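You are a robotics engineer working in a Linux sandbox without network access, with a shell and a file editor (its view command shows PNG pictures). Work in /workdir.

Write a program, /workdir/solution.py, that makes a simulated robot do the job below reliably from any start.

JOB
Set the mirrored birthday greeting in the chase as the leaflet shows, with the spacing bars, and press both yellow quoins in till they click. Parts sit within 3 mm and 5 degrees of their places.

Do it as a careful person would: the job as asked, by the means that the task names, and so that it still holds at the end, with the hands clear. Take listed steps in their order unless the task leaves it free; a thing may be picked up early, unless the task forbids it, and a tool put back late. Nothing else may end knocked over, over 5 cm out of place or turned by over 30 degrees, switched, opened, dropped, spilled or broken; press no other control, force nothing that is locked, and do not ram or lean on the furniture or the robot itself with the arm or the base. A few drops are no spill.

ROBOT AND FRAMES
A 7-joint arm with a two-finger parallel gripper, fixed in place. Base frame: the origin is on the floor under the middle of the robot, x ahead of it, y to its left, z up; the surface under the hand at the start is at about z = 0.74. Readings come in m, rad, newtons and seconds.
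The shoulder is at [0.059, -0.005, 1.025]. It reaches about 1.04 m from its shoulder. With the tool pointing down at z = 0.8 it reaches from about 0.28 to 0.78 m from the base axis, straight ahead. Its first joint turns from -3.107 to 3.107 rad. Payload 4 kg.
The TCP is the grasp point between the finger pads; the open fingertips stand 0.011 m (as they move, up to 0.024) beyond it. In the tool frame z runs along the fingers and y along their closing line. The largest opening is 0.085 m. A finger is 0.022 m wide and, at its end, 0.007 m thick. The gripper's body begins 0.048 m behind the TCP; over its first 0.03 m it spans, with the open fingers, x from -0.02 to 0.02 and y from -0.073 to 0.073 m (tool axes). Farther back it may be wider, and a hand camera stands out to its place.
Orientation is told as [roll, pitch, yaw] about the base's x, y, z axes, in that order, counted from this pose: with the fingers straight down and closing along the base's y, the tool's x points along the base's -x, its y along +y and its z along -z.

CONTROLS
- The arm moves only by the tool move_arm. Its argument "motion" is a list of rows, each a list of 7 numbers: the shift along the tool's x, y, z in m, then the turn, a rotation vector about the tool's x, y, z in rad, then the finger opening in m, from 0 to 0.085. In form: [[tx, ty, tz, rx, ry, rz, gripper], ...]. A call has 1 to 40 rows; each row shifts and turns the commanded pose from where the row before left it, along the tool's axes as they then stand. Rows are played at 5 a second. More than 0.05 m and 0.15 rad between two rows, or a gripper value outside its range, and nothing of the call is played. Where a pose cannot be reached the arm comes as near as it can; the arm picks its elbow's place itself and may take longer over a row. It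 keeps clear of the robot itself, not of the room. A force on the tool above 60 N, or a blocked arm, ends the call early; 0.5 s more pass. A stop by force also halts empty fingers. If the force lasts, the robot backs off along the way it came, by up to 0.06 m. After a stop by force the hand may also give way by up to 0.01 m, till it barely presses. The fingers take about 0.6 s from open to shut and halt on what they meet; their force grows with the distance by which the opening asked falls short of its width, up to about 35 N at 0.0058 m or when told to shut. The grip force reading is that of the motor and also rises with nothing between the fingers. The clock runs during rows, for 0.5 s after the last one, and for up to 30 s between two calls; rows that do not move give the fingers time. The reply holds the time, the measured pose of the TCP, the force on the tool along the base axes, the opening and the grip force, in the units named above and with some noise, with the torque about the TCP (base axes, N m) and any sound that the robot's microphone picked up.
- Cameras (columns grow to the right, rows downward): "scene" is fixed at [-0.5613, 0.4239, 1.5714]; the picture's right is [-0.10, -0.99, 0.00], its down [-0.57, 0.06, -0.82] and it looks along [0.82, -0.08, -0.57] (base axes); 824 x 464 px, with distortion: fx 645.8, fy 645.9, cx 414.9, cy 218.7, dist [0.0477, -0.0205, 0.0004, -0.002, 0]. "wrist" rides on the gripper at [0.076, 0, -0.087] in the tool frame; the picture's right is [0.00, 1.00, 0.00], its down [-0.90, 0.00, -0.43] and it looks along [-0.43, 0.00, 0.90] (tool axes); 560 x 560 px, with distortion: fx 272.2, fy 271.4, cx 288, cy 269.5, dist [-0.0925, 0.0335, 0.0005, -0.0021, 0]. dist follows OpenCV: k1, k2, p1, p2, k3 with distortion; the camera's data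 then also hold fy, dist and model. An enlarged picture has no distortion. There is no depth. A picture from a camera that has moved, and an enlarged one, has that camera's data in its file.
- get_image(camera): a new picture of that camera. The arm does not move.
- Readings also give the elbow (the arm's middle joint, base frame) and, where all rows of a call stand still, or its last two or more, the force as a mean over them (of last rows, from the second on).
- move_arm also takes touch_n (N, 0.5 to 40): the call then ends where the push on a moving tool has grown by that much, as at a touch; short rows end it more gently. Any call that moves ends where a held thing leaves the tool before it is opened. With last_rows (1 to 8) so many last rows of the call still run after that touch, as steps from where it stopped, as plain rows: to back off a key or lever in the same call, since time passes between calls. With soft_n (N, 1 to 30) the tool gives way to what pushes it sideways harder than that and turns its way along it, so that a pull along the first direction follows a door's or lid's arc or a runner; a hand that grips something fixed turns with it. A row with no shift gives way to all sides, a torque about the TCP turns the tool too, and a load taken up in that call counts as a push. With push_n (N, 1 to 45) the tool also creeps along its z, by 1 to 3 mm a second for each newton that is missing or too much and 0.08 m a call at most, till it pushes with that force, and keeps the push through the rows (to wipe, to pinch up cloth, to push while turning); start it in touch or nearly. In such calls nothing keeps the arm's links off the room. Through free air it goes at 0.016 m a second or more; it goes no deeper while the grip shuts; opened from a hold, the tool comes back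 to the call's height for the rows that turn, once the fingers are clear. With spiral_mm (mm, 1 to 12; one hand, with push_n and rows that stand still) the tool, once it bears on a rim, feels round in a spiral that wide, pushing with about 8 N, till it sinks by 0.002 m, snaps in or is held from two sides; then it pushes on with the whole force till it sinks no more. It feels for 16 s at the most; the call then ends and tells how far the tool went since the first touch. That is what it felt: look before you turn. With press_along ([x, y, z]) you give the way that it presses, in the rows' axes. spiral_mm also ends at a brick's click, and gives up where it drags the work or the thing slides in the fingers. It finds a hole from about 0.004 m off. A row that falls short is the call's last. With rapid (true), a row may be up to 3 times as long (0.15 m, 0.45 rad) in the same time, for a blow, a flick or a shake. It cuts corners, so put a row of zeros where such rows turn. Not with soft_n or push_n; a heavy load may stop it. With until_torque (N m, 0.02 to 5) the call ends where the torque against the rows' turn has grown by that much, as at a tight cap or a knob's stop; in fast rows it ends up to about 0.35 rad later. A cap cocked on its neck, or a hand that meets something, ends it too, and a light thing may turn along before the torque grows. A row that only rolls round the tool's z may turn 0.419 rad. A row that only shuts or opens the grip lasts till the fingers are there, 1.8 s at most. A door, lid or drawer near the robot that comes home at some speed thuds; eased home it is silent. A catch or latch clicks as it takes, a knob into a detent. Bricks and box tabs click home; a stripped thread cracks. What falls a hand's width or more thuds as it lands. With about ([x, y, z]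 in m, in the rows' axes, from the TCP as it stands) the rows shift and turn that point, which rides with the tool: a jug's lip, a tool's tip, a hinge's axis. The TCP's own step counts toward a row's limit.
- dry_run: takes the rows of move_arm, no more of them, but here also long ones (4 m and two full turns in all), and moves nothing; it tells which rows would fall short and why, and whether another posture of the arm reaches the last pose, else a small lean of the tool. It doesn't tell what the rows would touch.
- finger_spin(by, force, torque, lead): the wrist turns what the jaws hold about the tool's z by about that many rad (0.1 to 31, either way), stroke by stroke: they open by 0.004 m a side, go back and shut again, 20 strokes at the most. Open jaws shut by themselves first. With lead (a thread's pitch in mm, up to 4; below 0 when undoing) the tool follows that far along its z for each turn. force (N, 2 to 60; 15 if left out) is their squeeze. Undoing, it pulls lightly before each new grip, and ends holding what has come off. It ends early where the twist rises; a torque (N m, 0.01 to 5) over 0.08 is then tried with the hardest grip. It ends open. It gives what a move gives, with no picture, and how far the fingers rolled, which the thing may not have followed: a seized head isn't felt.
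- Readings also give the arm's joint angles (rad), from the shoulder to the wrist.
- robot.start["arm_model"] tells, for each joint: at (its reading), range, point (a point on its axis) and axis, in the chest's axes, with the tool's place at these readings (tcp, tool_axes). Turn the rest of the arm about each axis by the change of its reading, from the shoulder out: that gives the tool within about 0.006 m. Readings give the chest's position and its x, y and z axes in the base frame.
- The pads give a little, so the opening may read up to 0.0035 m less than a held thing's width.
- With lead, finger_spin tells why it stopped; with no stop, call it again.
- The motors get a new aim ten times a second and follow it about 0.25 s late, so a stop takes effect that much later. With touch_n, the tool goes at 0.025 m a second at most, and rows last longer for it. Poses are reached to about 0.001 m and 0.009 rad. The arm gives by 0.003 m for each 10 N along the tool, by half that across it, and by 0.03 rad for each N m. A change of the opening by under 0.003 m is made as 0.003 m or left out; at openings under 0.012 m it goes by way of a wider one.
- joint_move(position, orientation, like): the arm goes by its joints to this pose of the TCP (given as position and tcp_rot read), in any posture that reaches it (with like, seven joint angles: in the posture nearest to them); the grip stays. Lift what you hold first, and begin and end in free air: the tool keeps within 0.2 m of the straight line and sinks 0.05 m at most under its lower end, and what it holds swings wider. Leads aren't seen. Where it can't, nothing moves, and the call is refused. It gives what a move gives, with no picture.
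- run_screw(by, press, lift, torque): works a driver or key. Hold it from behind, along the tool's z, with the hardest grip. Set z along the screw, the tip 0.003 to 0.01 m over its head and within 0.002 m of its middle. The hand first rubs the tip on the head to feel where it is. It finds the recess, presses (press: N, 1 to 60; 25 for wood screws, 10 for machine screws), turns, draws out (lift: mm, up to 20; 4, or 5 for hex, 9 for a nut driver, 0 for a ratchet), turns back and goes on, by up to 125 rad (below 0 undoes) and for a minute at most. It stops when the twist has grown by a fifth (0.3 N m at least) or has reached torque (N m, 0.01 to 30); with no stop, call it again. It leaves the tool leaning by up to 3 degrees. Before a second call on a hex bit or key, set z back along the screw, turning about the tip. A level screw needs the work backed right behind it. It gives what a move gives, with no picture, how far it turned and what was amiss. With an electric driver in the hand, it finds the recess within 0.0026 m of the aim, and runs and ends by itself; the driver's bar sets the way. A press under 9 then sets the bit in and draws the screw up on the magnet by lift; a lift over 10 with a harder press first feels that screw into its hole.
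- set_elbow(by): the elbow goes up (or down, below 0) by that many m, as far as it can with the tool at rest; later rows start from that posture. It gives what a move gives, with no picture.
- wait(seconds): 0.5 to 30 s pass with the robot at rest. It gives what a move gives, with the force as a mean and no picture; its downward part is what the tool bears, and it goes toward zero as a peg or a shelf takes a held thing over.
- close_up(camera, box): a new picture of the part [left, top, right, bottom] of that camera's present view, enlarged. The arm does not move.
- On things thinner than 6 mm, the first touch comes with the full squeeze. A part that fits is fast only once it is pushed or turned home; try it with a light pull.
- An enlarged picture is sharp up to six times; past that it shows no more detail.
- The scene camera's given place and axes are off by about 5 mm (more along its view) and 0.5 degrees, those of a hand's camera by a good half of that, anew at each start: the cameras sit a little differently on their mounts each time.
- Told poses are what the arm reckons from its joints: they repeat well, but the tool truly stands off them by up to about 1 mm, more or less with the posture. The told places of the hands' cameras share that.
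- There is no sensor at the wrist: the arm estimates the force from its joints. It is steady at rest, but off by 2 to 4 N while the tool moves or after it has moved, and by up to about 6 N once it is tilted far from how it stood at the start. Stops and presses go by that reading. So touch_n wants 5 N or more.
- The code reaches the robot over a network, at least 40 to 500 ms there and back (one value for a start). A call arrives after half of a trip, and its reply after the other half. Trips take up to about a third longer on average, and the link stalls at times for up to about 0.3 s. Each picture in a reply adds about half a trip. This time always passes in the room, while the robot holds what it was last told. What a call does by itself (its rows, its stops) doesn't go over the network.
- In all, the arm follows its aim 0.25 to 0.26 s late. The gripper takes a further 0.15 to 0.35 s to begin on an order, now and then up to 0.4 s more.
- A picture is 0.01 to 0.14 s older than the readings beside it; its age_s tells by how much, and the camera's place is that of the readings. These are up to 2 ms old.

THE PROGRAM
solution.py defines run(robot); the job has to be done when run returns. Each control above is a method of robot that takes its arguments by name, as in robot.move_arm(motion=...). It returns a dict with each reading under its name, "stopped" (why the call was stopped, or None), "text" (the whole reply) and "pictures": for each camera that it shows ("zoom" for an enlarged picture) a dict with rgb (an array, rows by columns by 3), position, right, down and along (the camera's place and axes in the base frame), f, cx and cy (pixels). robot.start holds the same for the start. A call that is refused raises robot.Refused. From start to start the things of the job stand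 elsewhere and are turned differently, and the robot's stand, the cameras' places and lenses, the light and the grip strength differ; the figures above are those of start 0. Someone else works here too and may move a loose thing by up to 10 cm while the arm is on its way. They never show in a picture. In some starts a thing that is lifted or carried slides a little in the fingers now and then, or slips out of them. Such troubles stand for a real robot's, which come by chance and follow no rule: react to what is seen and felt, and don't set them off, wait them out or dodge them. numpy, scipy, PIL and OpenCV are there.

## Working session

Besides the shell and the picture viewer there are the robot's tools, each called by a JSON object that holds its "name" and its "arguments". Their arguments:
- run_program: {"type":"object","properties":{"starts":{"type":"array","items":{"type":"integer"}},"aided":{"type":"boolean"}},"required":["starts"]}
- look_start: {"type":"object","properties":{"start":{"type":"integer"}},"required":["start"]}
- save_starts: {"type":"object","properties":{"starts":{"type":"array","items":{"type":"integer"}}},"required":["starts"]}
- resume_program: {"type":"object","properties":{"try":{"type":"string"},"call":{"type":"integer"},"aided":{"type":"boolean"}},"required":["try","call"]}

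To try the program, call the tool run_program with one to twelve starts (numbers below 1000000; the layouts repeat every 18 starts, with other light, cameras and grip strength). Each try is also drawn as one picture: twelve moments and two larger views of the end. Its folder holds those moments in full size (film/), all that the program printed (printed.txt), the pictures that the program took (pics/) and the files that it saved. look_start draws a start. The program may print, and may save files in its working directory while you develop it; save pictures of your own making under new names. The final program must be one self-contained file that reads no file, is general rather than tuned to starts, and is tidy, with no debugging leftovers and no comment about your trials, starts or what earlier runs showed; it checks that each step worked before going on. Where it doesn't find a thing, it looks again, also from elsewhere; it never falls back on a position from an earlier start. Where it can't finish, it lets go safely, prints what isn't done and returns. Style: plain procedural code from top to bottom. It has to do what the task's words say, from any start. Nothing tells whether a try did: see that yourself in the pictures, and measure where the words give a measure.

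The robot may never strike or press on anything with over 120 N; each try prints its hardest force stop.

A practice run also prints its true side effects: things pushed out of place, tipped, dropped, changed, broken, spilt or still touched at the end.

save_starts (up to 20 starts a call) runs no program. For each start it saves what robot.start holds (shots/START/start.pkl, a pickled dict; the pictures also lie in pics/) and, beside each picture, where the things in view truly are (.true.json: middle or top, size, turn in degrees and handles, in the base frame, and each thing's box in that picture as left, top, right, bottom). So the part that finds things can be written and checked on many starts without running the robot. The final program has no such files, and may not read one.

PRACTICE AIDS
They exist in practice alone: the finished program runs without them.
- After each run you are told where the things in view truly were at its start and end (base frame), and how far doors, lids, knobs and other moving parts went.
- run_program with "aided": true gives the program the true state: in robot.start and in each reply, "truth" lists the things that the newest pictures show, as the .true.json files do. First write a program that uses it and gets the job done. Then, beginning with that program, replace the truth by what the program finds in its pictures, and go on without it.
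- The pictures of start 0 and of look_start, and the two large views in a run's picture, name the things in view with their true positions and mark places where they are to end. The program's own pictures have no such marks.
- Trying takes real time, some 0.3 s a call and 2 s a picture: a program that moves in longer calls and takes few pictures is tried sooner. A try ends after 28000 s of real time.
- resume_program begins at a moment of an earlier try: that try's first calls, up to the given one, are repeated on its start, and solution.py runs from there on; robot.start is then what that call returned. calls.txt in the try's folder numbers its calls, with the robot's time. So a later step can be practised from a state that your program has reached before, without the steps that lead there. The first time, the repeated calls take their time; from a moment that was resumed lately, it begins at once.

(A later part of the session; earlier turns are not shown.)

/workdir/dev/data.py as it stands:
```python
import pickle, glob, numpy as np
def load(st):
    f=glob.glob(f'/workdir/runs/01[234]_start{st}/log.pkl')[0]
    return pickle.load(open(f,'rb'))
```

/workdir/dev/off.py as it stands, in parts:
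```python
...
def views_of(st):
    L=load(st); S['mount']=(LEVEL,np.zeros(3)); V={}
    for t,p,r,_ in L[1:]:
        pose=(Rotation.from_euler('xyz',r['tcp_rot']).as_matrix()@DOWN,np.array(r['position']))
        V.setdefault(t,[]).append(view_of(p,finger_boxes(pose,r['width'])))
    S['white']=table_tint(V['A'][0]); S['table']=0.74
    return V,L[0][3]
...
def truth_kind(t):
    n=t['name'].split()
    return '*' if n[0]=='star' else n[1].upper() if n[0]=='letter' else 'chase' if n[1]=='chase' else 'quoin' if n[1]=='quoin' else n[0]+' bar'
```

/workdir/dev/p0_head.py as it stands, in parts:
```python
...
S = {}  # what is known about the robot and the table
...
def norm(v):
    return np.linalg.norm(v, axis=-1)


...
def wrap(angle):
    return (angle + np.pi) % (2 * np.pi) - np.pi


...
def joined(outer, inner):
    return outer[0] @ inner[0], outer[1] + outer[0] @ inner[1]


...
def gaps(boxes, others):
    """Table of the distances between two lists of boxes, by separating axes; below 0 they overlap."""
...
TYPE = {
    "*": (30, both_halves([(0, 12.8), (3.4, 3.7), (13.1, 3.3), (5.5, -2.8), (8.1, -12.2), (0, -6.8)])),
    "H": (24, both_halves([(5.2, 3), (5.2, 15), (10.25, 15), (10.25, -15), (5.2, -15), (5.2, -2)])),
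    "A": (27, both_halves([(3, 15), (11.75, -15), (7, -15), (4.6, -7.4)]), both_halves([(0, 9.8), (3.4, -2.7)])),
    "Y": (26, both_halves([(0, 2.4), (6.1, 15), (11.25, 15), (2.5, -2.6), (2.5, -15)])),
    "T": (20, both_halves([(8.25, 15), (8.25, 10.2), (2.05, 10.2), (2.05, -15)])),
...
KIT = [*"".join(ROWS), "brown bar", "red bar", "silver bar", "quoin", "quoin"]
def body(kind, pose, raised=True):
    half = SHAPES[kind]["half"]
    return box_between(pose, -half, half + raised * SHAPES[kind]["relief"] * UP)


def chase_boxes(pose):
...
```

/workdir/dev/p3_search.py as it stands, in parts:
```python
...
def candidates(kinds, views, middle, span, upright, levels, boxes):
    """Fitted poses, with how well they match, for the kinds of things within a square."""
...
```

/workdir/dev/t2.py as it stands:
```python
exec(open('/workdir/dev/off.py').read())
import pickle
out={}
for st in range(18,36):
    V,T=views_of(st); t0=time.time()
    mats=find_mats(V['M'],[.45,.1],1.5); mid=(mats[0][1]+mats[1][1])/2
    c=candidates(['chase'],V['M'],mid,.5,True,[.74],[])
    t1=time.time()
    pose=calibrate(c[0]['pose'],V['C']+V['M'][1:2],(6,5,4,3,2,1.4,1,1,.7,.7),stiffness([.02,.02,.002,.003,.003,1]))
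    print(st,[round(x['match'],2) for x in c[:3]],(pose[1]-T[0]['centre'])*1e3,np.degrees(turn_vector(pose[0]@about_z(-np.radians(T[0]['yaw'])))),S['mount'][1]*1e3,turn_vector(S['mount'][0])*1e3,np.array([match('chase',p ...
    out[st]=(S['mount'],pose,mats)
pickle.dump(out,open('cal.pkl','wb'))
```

```bash
cd /workdir/dev && sed -i "s/V\['C'\]+V\['M'\]\[1:2\],(6,5,4,3,2,1.4,1,1,.7,.7),stiffness(\[.02,.02,.002,.003,.003,1\])/V['C']+V['M'],(10,8,6,5,4,3,2,1.4,1,1,.7,.7),stiffness([.02,.02,1e-5,1e-4,1e-4,1])/; s/pose=calibrate(c\[0\]\['pose'\]/R=c[0]['pose'][0]; pose=calibrate((about_z(np.arctan2(R[1,0],R[0,0])),np.r_[c[0]['pose'][1][:2],.75])/; s/\[round(x\['match'\],2) for x in c\[:3\]\],//" t2.py && python3 t2.py | cut -c1-170 && cat > t3.py <<'EOF'
exec(open('/workdir/dev/off.py').read())
import pickle
cal=pickle.load(open('cal.pkl','rb'))
res={}
for st in map(int,sys.argv[1:]):
    V,T=views_of(st); S['mount'],chase,mats=cal[st]
    for vs in V.values():
        for v in vs: v['pose']=joined(v['told'],S['mount'])
    mats=sorted(mats,key=lambda m:-m[1][1]); t0=time.time()
    missing=list(KIT); things=[]; rej=[]
    boxes=chase_boxes(chase)
    for upright in (True,False):
        C=[]
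        for m,tag in zip(mats,'AB'): C+=candidates(missing,V[tag],m[1],.54,upright,[.74,.749],boxes+[body(t['kind'],t['pose']) for t in things]*0)
        for c in sorted(C,key=lambda c:-c['match']):
            free=gaps([body(c['kind'],c['pose'])],boxes+[body(t['kind'],t['pose']) for t in things]).min()>-.003
            if free and c['kind'] in missing and c['match']>.5: things.append(c); missing.remove(c['kind'])
            elif c['match']>.4: rej.append(c['kind']+('!' if free else '')+'%.2f'%c['match'])
    err=[]
    for t in T[1:]:
        k=truth_kind(t); cs=[x for x in things if x['kind']==k]
        if not cs: continue
        x=min(cs,key=lambda x:norm(x['pose'][1]-t['centre'])); R,c=x['pose']; d=(body(k,x['pose'])[1]-t['centre'])*1e3
        tilt=np.degrees(np.arccos(np.clip(R[2,2],-1,1))); dy=np.degrees(wrap(np.arctan2(R[1,0],R[0,0])-np.radians(t['yaw'])))
        if norm(d)>2.5 or k in TYPE and (abs(tilt-t['tilt'])>3 or (abs(dy)>4 and t['tilt']<50 and k!='I')): err.append((k,d.round(1).tolist(),round(tilt),t['tilt'],round(dy),round(x['match'],2)))
    print(st,'%.0fs'%(time.time()-t0),'missing',missing,'low',' '.join(t['kind'][:3]+'%.2f'%t['match'] for t in sorted(things,key=lambda t:t['match'])[:4]),'| rej',' '.join(rej[:4]+[r for r in rej if '!' in r][:4]),'\n    err',err)
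    pickle.dump(things,open(f'/tmp/things{st}.pkl','wb'))
EOF
export OMP_NUM_THREADS=1 OPENBLAS_NUM_THREADS=1; (python3 t3.py 18 19 20 21 22 23 24 25 26 > /tmp/o1 2>&1 & python3 t3.py 27 28 29 30 31 32 33 34 35 > /tmp/o2 2>&1; wait); cat /tmp/o1 /tmp/o2 | sed 's/np.float64//g'
```

```text
18 [ 0.16  0.32 -0.  ] [-0.    0.    0.47] [ 0.7  -2.35  2.79] [ 1.06 -0.65  1.65] [0.92 0.84 0.92 0.93 0.9  0.92] 0.7 0.1
19 [-0.78  0.69  0.  ] [ 0.   -0.   -0.07] [-1.34  0.56 -5.84] [-8.83  0.73  1.37] [0.93 0.87 0.9  0.81 0.9 ] 0.6 0.1
20 [-0.75 -0.68 -0.  ] [ 0.    0.   -0.11] [ 1.38 -1.2   2.01] [-3.79  1.33  0.88] [0.88 0.8  0.75 0.74 0.9  0.92] 0.7 0.1
21 [-0.46 -0.59 -0.  ] [0.   0.   0.47] [-0.9   0.05  1.6 ] [-0.2   7.67  0.3 ] [0.89 0.85 0.9  0.84 0.88 0.93] 0.7 0.1
22 [ 0.84 -0.37 -0.  ] [-0.   0.   0.2] [ 1.84  0.11 -3.06] [-2.51 -0.88 -4.07] [0.92 0.88 0.91 0.93 0.88 0.92] 0.7 0.1
23 [ 1.18  0.17 -0.  ] [ 0.   -0.   -0.41] [1.76 0.71 2.6 ] [-6.8  -2.34  0.66] [0.87 0.88 0.87 0.87 0.82 0.87] 0.8 0.1
24 [ 0.02 -0.18  0.  ] [0.   0.   0.54] [ 1.36 -1.49 -5.33] [-7.51  0.02  2.81] [0.92 0.85 0.88 0.88 0.88] 0.6 0.1
25 [-0.1  -1.07 -0.  ] [-0.   -0.    0.05] [ 0.95 -1.47 -3.68] [-5.44 -0.24 -5.57] [0.85 0.86 0.74 0.92 0.79] 0.6 0.1
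26 [-0.32 -0.34  0.  ] [ 0.   -0.   -0.11] [ 3.73 -1.26 -1.13] [3.18 5.31 3.8 ] [0.93 0.89 0.91 0.9  0.92 0.88] 0.6 0.1
27 [-0.01  0.21  0.  ] [-0.   -0.   -0.45] [ 1.36 -2.89  1.38] [-2.06  0.59  4.6 ] [0.86 0.93 0.86 0.77 0.88 0.82] 0.7 0.1
28 [ 0.65 -0.96  0.  ] [ 0.   -0.    0.29] [-2.97 -0.94  4.65] [-4.8   0.18 -0.51] [0.86 0.87 0.87 0.87 0.83] 0.7 0.1
29 [-0.57 -0.44 -0.  ] [ 0.    0.   -0.21] [ 0.64 -0.36  0.91] [-5.25  3.34 -1.12] [0.84 0.91 0.87 0.82 0.88 0.83] 0.6 0.1
30 [-0.72  0.58 -0.  ] [-0.   -0.    0.11] [ 2.17 -0.86 -4.01] [-1.84  2.07  3.02] [0.94 0.86 0.9  0.71 0.86 0.84] 0.6 0.1
31 [ 0.42 -0.03 -0.  ] [ 0.   -0.    0.17] [-0.69  0.02  2.36] [-2.54  0.35  4.45] [0.9  0.89 0.86 0.86 0.83 0.85] 0.6 0.1
32 [0.31 1.26 0.  ] [ 0.   -0.   -0.48] [-0.62 -2.87  5.06] [-1.73 -0.39  2.53] [0.91 0.94 0.87 0.91 0.88 0.93] 0.8 0.1
33 [-0.02  0.85  0.  ] [-0.  -0.   0.3] [1.72 2.08 1.23] [5.36 4.62 6.01] [0.75 0.77 0.92 0.88 0.81] 0.6 0.1
34 [0.3  0.08 0.  ] [0.   0.   0.37] [0.01 2.34 3.13] [ 2.91 -2.5   0.53] [0.93 0.87 0.9  0.83 0.85 0.94] 0.7 0.1
35 [ 0.29 -0.82  0.  ] [-0.    0.   -0.12] [-2.19 -2.91  0.43] [-2.54  9.46 -1.09] [0.85 0.93 0.86 0.87 0.92 0.85] 0.7 0.1
18 21s missing ['Y'] low quo0.55 quo0.61 P0.65 R0.65 | rej H0.77 D0.75 H0.70 silver bar0.67 
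    err [('Y', [0.2, -0.7, 0.7], 5, 0, -1, (0.73)), ('Y', [-152.8, -70.7, 4.7], 5, 17, -28, (0.73))]
19 22s missing [] low quo0.59 H0.59 sil0.66 red0.70 | rej H0.74 P0.71 red bar0.68 B0.62 
    err [('H', [0.1, 1.1, 0.7], 17, 17, 180, (0.59))]
20 33s missing ['H', 'Y'] low R0.51 quo0.52 H0.53 B0.60 | rej D0.68 silver bar0.57 Y0.54 D0.53 quoin!0.45 quoin!0.45 quoin!0.42 H!0.49 
    err [('P', [-61.0, 96.2, -9.2], 178, 0, -130, (0.79)), ('P', [-1.1, -1.1, 1.4], 4, 0, 0, (0.63)), ('*', [-0.6, -1.8, 2.0], 3, 0, 0, (0.67)), ('B', [-1.3, -1.0, 2.0], 1, 0, 0, (0.6)), ('I', [-1.4, -1.3, 2.7], 1, 0, 0, (0.68)), ('T', [-1.1, -0.8, -0.9], 178, 0, -180, (0.76)), ('H', [-197.8, -212.4, 1.3], 2, 90, -80, (0.53)), ('Y', [21.2, -317.0, 4.4], 1, 21, 137, (0.65))]
21 20s missing ['*'] low B0.56 H0.59 quo0.61 P0.64 | rej H0.65 D0.63 P0.62 silver bar0.61 
    err [('*', [215.4, -615.9, -3.9], 0, 18, -45, (0.73)), ('B', [-1.4, -0.2, 1.5], 2, 0, -180, (0.56)), ('H', [-0.4, 0.6, -0.1], 6, 0, -1, (0.59))]
22 22s missing ['H'] low quo0.57 quo0.59 P0.61 sil0.65 | rej H0.71 D0.66 silver bar0.66 P0.66 
    err [('P', [1.2, -1.7, 1.6], 8, 0, 0, (0.61)), ('H', [-51.3, -132.3, 4.0], 1, 22, 138, (0.73)), ('Y', [-0.4, -1.1, -1.3], 160, 24, 0, (0.76))]
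23 22s missing ['R'] low quo0.57 B0.60 P0.64 H0.64 | rej H0.63 H0.63 *0.55 R0.54 quoin!0.49 
    err [('H', [2.3, -0.3, 2.2], 1, 0, 1, (0.65)), ('P', [2.7, 0.4, 0.7], 1, 0, 0, (0.64)), ('*', [1.7, 0.0, 2.2], 2, 0, -1, (0.64)), ('B', [2.5, 0.3, 0.9], 3, 0, 0, (0.6)), ('I', [2.1, 0.2, 2.2], 1, 0, 180, (0.68)), ('T', [1.8, -0.5, 1.6], 5, 0, 1, (0.72)), ('H', [2.9, -0.5, 0.2], 1, 0, 0, (0.64)), ('Y', [1.6, -0.8, 2.1], 2, 0, 0, (0.7))]
24 18s missing [] low sil0.59 P0.60 quo0.60 H0.62 | rej red bar0.64 D0.64 H0.63 H0.60 quoin!0.49 quoin!0.47 D!0.42 
    err [('*', [0.6, 0.3, 2.6], 1, 0, 0, (0.65)), ('I', [-0.3, 0.1, 2.8], 1, 0, 0, (0.74)), ('R', [0.6, 0.8, 2.4], 0, 0, 1, (0.66))]
25 22s missing [] low P0.50 B0.51 R0.54 quo0.55 | rej H0.57 D0.53 *0.50 quoin!0.50 quoin!0.50 
    err [('*', [0.4, -1.9, 2.0], 2, 0, 1, (0.61)), ('A', [-0.2, -1.4, 0.9], 5, 0, 0, (0.65)), ('*', [-0.3, -1.1, 2.3], 5, 0, -1, (0.58)), ('I', [0.1, -1.3, 3.3], 1, 0, 0, (0.68)), ('T', [-0.1, -1.1, 2.8], 1, 0, 0, (0.61))]
26 22s missing [] low quo0.53 quo0.59 sil0.64 Y0.68 | rej silver bar0.81 H0.70 H0.68 Y0.60 quoin!0.45 
    err [('*', [-0.3, 1.0, -1.2], 160, 21, 0, (0.8))]
27 26s missing ['T'] low quo0.50 quo0.54 B0.55 sil0.61 | rej silver bar0.83 brown bar0.80 H0.63 H0.62 P!0.61 P!0.61 
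    err [('P', [0.3, 1.6, 0.8], 179, 90, 0, (0.81)), ('B', [-244.7, -115.4, -4.9], 166, 23, 58, (0.55)), ('R', [0.4, -0.2, 1.5], 3, 0, 0, (0.67))]
28 27s missing [] low sil0.52 quo0.54 R0.57 quo0.58 | rej red bar0.69 H0.66 H0.57 R0.57 quoin!0.46 P!0.42 P!0.68 P!0.68 
    err [('H', [1.8, -1.7, 1.3], 1, 0, 0, (0.58)), ('P', [-0.0, 0.1, 0.6], 179, 90, 0, (0.73)), ('*', [0.8, -0.6, 2.5], 2, 0, 1, (0.65)), ('I', [0.8, -1.0, 2.3], 1, 0, 0, (0.68)), ('H', [0.8, -1.0, 1.4], 0, 0, 180, (0.66)), ('Y', [0.5, -1.3, 1.4], 3, 0, 0, (0.71))]
29 24s missing ['I', 'silver bar'] low P0.51 R0.53 H0.59 *0.61 | rej H0.65 Y0.57 H0.57 I0.54 quoin!0.50 silver bar!0.48 quoin!0.46 B!0.41 
    err [('A', [-0.8, -1.3, 1.3], 4, 0, 0, (0.74)), ('Y', [-0.6, -1.2, 1.2], 4, 0, -1, (0.66)), ('A', [-1.3, -0.9, 1.4], 6, 0, -2, (0.67))]
30 21s missing ['H', 'H'] low quo0.57 R0.59 quo0.60 sil0.62 | rej silver bar0.67 R0.61 B0.58 silver bar0.58 silver bar!0.49 
    err []
31 18s missing [] low quo0.53 quo0.57 R0.65 P0.67 | rej silver bar0.72 H0.69 H0.67 *0.61 
    err []
32 17s missing [] low P0.58 quo0.60 D0.65 sil0.65 | rej H0.69 H0.66 silver bar0.65 D0.65 quoin!0.49 
    err [('*', [0.5, -0.5, 1.9], 5, 0, 1, (0.66)), ('A', [1.6, 0.7, 1.9], 1, 0, 0, (0.77)), ('Y', [0.4, 1.0, 3.0], 1, 0, 0, (0.75)), ('I', [1.3, 1.2, 2.6], 5, 0, 1, (0.71))]
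33 34s missing ['P', 'Y'] low quo0.51 H0.53 *0.54 A0.54 | rej silver bar0.66 silver bar0.61 D0.61 P0.57 B!0.47 P!0.45 quoin!0.41 quoin!0.41 
    err [('*', [-0.4, -0.1, 0.6], 4, 0, 1, (0.57)), ('A', [-0.1, 0.6, 0.3], 4, 0, 0, (0.54)), ('P', [174.0, 769.9, 9.7], 3, 0, 21, (0.65)), ('B', [-53.3, -10.3, -0.1], 89, 0, 148, (0.65)), ('I', [-0.7, 0.8, 2.5], 2, 0, -180, (0.68)), ('T', [-136.9, -704.1, -10.2], 90, 0, -22, (0.56)), ('D', [0.1, 0.6, 0.6], 3, 0, 0, (0.62)), ('Y', [96.6, -15.2, 5.4], 1, 32, 167, (0.74))]
34 24s missing [] low sil0.56 quo0.57 quo0.59 red0.68 | rej silver bar0.76 H0.71 silver bar0.65 B0.61 H!0.77 H!0.77 
    err []
35 30s missing ['Y'] low quo0.56 quo0.56 H0.58 *0.63 | rej silver bar0.72 H0.66 *0.62 P0.62 P!0.73 P!0.73 
    err [('P', [0.1, -1.7, -0.4], 179, 90, 10, (0.8)), ('B', [-0.6, -1.1, 0.3], 178, 90, 111, (0.72)), ('R', [0.1, -2.1, 1.7], 6, 0, 1, (0.67)), ('A', [-164.6, -187.0, -1.8], 159, 19, 27, (0.67)), ('Y', [-156.5, 170.7, 3.7], 2, 22, -85, (0.75))]
```

```bash
cd /workdir; ls -la . dev; cat dev/p0_head.py
```

```text
.:
total 40
drwxr-xr-x  8 agent agent 4096 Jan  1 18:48 .
drwxr-xr-x 22 root  root  4096 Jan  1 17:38 ..
drwxr-xr-x  2 agent agent 4096 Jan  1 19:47 dev
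drwxr-xr-x  2 agent agent 4096 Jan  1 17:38 pics
drwxr-xr-x 32 agent agent 4096 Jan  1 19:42 runs
drwxr-xr-x 20 agent agent 4096 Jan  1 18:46 shots
-rw-r--r--  1 agent agent 7861 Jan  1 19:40 solution.py
drwxr-xr-x  3 agent agent 4096 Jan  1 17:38 start0
drwxr-xr-x  2 agent agent 4096 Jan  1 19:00 v

dev:
total 4152
drwxr-xr-x 2 agent agent    4096 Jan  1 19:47 .
drwxr-xr-x 8 agent agent    4096 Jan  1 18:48 ..
-rw-r--r-- 1 agent agent    1601 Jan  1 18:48 base.py
-rw-r--r-- 1 agent agent   13730 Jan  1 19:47 cal.pkl
-rw-r--r-- 1 agent agent    1100 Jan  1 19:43 col.py
-rw-r--r-- 1 agent agent     147 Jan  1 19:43 data.py
-rw-r--r-- 1 agent agent 4081238 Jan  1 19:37 gl.pkl
-rw-r--r-- 1 agent agent    1475 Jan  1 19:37 gl.py
-rw-r--r-- 1 agent agent     811 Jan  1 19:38 gl2.py
-rw-r--r-- 1 agent agent     296 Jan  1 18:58 he3.npy
-rw-r--r-- 1 agent agent     184 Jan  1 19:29 he3b.npy
-rw-r--r-- 1 agent agent     312 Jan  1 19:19 he_15.npy
-rw-r--r-- 1 agent agent     312 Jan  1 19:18 he_3.npy
-rw-r--r-- 1 agent agent     312 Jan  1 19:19 he_7.npy
-rw-r--r-- 1 agent agent    1257 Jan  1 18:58 m1.py
-rw-r--r-- 1 agent agent    2988 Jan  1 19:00 m2.py
-rw-r--r-- 1 agent agent    1545 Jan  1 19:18 m3.py
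-rw-r--r-- 1 agent agent    2913 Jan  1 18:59 meas.py
-rw-r--r-- 1 agent agent     578 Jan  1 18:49 mont.py
-rw-r--r-- 1 agent agent    1594 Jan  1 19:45 off.py
-rw-r--r-- 1 agent agent     881 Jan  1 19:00 ortho0.py
-rw-r--r-- 1 agent agent    9497 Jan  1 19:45 p0_head.py
-rw-r--r-- 1 agent agent    3589 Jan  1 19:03 p1_motion.py
-rw-r--r-- 1 agent agent    8281 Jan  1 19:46 p2_vision.py
-rw-r--r-- 1 agent agent    6746 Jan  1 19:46 p3_search.py
-rw-r--r-- 1 agent agent    1327 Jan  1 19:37 sc.py
-rw-r--r-- 1 agent agent     569 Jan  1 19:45 t1.py
-rw-r--r-- 1 agent agent     782 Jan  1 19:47 t2.py
-rw-r--r-- 1 agent agent    1816 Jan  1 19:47 t3.py
-rw-r--r-- 1 agent agent    1752 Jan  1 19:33 t_base.py
-rw-r--r-- 1 agent agent    2520 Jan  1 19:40 t_collect.py
-rw-r--r-- 1 agent agent    1674 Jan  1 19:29 t_exp1.py
-rw-r--r-- 1 agent agent     801 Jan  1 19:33 t_exp2.py
-rw-r--r-- 1 agent agent    2745 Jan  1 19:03 t_survey.py
"""Sets the mirrored greeting "HAPPY BIRTHDAY" in the printer's chase and locks it with the quoins.

Lengths are in metres unless marked MM.  A pose is (R, p): axes as columns and a position, in the base
frame.  A box is (R, centre, half sizes).  The frame of the chase has its origin in the middle of the
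chase, z up and the yellow marks on the -y wall; every part has those same axes when it is in place.
"""
import cv2
import numpy as np
from scipy.spatial.transform import Rotation

MM = 0.001
X, Y, UP = LEVEL = np.eye(3)
S = {}  # what is known about the robot and the table


# ---------------------------------------------------------------- geometry

def turn(vector):
    return cv2.Rodrigues(np.asarray(vector, float))[0]


def turn_vector(R):
    return Rotation.from_matrix(R).as_rotvec()


def about_z(angle):
    return turn(angle * UP)


def norm(v):
    return np.linalg.norm(v, axis=-1)


def unit(v):
    return v / np.maximum(norm(v), 1e-12)[..., None]


def wrap(angle):
    return (angle + np.pi) % (2 * np.pi) - np.pi


def ramp(value, zero, one):
    return np.clip((value - zero) / (one - zero), 0, 1)


def turn_between(a, b):
    axis = np.cross(a, b)
    return turn(unit(axis) * np.arctan2(norm(axis), a @ b))


def joined(outer, inner):
    return outer[0] @ inner[0], outer[1] + outer[0] @ inner[1]


def inverse(pose):
    return pose[0].T, -pose[1] @ pose[0]


def shifted(pose, shift):
    return pose[0], pose[1] + shift


def box_between(pose, low, high):
    low, high = np.minimum(low, high), np.maximum(low, high)
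    return pose[0], pose[1] + pose[0] @ (low + high) / 2, (high - low) / 2


def stacked(boxes):
    return [np.array(column) for column in zip(*boxes)]


def gaps(boxes, others):
    """Table of the distances between two lists of boxes, by separating axes; below 0 they overlap."""
    (A, a, half_a), (B, b, half_b) = stacked(boxes), stacked(others)
    between = b[None] - a[:, None]
    table = np.maximum(
        (abs(between @ A) - half_a[:, None]).max(-1) - norm(half_b)[None],
        (abs(between.swapaxes(0, 1) @ B) - half_b[:, None]).max(-1).T - norm(half_a)[:, None])
    i, j = np.nonzero(table < 0.03)
    rows_a, rows_b = A[i].swapaxes(1, 2), B[j].swapaxes(1, 2)
    crossed = np.cross(rows_a[:, :, None], rows_b[:, None]).reshape(-1, 9, 3)
    axes = np.concatenate([rows_a, rows_b, unit(crossed + 1e-6 * rows_a[:, :1])], axis=1)
    table[i, j] = (abs(axes @ between[i, j, :, None]) - abs(axes @ A[i]) @ half_a[i, :, None]
                   - abs(axes @ B[j]) @ half_b[j, :, None]).max((1, 2), initial=-1.0)
    return table


def hidden(points, eye, boxes):
    """Which points lie behind one of the boxes, seen from the eye."""
    R, centre, half = stacked(boxes)
    start = (eye - centre)[:, None] @ R
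    rays = (points - eye) @ R + 1e-12
    a, b = (-half[:, None] - start) / rays, (half[:, None] - start) / rays
    enter, leave = np.minimum(a, b).max(-1), np.maximum(a, b).min(-1)
    return ((enter < leave) & (leave > 0) & (enter < 1 - MM / norm(points - eye))).any(0)


# ---------------------------------------------------------------- the kit, as the leaflet shows it

def bowl(x, top, bottom, depth):
    t = np.linspace(0, np.pi, 9)
    return list(zip(x - depth * np.sin(t), (top + bottom + (top - bottom) * np.cos(t)) / 2))


def counter(stem, x, top, bottom, depth):
    return [(stem, top), *bowl(x, top, bottom, depth), (stem, bottom)]


def both_halves(half):
    return half + [(-x, y) for x, y in half[::-1]]


def oblong(x0, x1, y0, y1):
    return [(x0, y0), (x1, y0), (x1, y1), (x0, y1)]


# Width of the block, outline of the raised letter and its holes, in mm.
TYPE = {
    "*": (30, both_halves([(0, 12.8), (3.4, 3.7), (13.1, 3.3), (5.5, -2.8), (8.1, -12.2), (0, -6.8)])),
    "H": (24, both_halves([(5.2, 3), (5.2, 15), (10.25, 15), (10.25, -15), (5.2, -15), (5.2, -2)])),
    "A": (27, both_halves([(3, 15), (11.75, -15), (7, -15), (4.6, -7.4)]), both_halves([(0, 9.8), (3.4, -2.7)])),
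    "Y": (26, both_halves([(0, 2.4), (6.1, 15), (11.25, 15), (2.5, -2.6), (2.5, -15)])),
    "T": (20, both_halves([(8.25, 15), (8.25, 10.2), (2.05, 10.2), (2.05, -15)])),
    "I": (12, oblong(-3.25, 3.25, -15, 15)),
    "D": (25, counter(10.75, 1.2, 15, -15, 11.9), counter(5.9, 1.2, 10.2, -10.2, 6.6)),
    "P": (21, [(8.75, -15), *counter(8.75, -0.8, 15, -4.4, 8)[:-1], (4.3, -4.4), (4.3, -15)],
          counter(4.3, -0.8, 10.1, 0.4, 3.5)),
    "R": (23, [(9.75, -15), *counter(9.75, -0.8, 15, -3.8, 7.7)[:8], (-3.9, -2.8), (-9.75, -15), (-4.8, -15),
               (0.3, -3.8), (5.4, -3.8), (5.4, -15)], counter(5.4, -0.8, 10.1, 1, 3.3)),
    "B": (22, [*counter(9.25, -1.2, 15, -1.2, 6.9)[:8], (-4.8, 0.8), *counter(9.25, -1.5, 2.2, -15, 7.75)[3:]],
          counter(4.8, -0.6, 10.4, 2.7, 3.2), counter(4.8, -1.2, -1.7, -10.4, 3.7)),
}
ROWS = ("*HAPPY*", "BIRTHDAY")
INSIDE = np.array([98.5, 57.6]) * MM  # half the opening of the chase
FLOOR = 6 * MM                        # its floor, over the table
MAT = 9 * MM                          # top of the mats, over the table
RIM, CREASE, MARK = 0, 1, 2           # edges: against the background, within one colour, round a marking
QUARTER_TURNS = [np.round(R) for R in Rotation.create_group("O").as_matrix()]


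def edge_points(a, b, spacing):
    count = int(np.clip(round(norm(b - a) / spacing), 1, 14))
    return a + (np.arange(count)[:, None] + 0.7) / (count + 0.4) * (b - a)


def make_shape(size, colour, marks=(), holes=(), lines=(), relief=0.0, either_way=False):
    """A box of one colour with markings on its top, and points along all of its edges."""
    half, edges, drawn = np.array(size) * MM / 2, [], []
    for along in range(3):
        i, j = (along + 1) % 3, (along + 2) % 3
        for a, b in ((a, b) for a in (LEVEL[i], -LEVEL[i]) for b in (LEVEL[j], -LEVEL[j])):
            ends = (a + b - LEVEL[along]) * half, (a + b + LEVEL[along]) * half
            edges += [(p, LEVEL[along], [2 * half[j] * a, 2 * half[i] * b], a + b, RIM)
                      for p in edge_points(*ends, 3 * MM)]
    for polygons, sort, sense in ((marks, MARK, 1), (holes, MARK, -1), (lines, CREASE, 1)):
        for polygon in polygons:
            corners = np.c_[np.array(polygon) * MM, np.full(len(polygon), half[2])]
            following = np.roll(corners, -1, axis=0)
            inward = sense * np.sign(np.cross(corners, following)[:, 2].sum())
            drawn.append(corners[:, :2])
            for a, b in zip(corners, following):
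                if norm(b - a) > MM:
                    edges += [(p, unit(b - a), [UP, UP], inward * np.cross(UP, unit(b - a)), sort)
                              for p in edge_points(a, b, 3 * MM)]
    same = [R for R in QUARTER_TURNS if np.allclose(abs(R) @ half, half)
            and (not marks or R[2, 2] > 0 and (either_way or R[0, 0] > 0))]
    shape = dict(zip(("points", "along", "faces", "away", "sort"), stacked(edges)))
    return dict(shape, half=half, colour=colour, drawn=drawn, relief=relief * MM, same=same)


SHAPES = {letter: make_shape((width, 36, 20), "wood", [outer], holes, relief=3, either_way=letter == "I")
          for letter, (width, outer, *holes) in TYPE.items()}
SHAPES["brown bar"] = make_shape((179, 12, 14), "brown")
SHAPES["red bar"] = make_shape((16, 84, 14), "red")
SHAPES["silver bar"] = make_shape((195, 14, 14), "grey")
SHAPES["quoin"] = make_shape((48, 16, 17), "yellow", [oblong(-19, 19, -1.1, 1.1)], either_way=True)
SHAPES["chase"] = make_shape((225, 143.2, 20), "grey", [oblong(20, 72, -68.1, -61.1), oblong(-72, -20, -68.1, -61.1)],
                             lines=[oblong(-98.5, 98.5, -57.6, 57.6)], relief=0.8)
KIT = [*"".join(ROWS), "brown bar", "red bar", "silver bar", "quoin", "quoin"]


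def body(kind, pose, raised=True):
    half = SHAPES[kind]["half"]
    return box_between(pose, -half, half + raised * SHAPES[kind]["relief"] * UP)


def chase_boxes(pose):
    half = SHAPES["chase"]["half"]
    boxes = [box_between(pose, -half, [*half[:2], FLOOR - half[2]])]
    for side in (-1, 1):
        boxes.append(box_between(pose, [side * INSIDE[0], -half[1], -half[2]], half * [side, 1, 1]))
        boxes.append(box_between(pose, [-half[0], side * INSIDE[1], -half[2]], half * [1, side, 1]))
    return boxes


# ---------------------------------------------------------------- the hand

DOWN = np.diag([-1.0, 1.0, -1.0])  # tool axes at roll = pitch = yaw = 0
CAMERA_AT = np.array([0.076, 0.0, -0.087])
OPEN = 0.085
PAD = 7 * MM


def fingertip(opening):
    """How far the fingertips stand beyond the TCP."""
    return np.sqrt(0.0575 ** 2 - (opening / 2 - 0.0057) ** 2) - 0.033


def finger_boxes(pose, opening):
    """The two pads first, then the brackets and links behind them."""
    tip, inner = fingertip(opening), opening / 2
    pieces = ((0.011, 0.0, PAD, 0.0, 0.038), (0.011, PAD, 0.012, 0.012, 0.02), (0.013, PAD, 0.02, 0.02, 0.04),
              (0.02, 0.0, 0.03, 0.04, 0.07))
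    return [box_between(pose, [-wide, side * (inner + y0), tip - z1], [wide, side * (inner + y1), tip - z0])
            for wide, y0, y1, z0, z1 in pieces for side in (-1, 1)]


def hand_boxes(pose, opening):
    return finger_boxes(pose, opening) + [
        box_between(pose, [-0.02, -0.073, -0.078], [0.02, 0.073, -0.048]),
        box_between(pose, [-0.042, -0.062, -0.13], [0.042, 0.062, -0.078]),
        box_between(pose, [-0.047, -0.047, -0.35], [0.047, 0.047, -0.13]),
        box_between(pose, [0.04, -0.048, -0.13], [0.102, 0.048, -0.076])]
```

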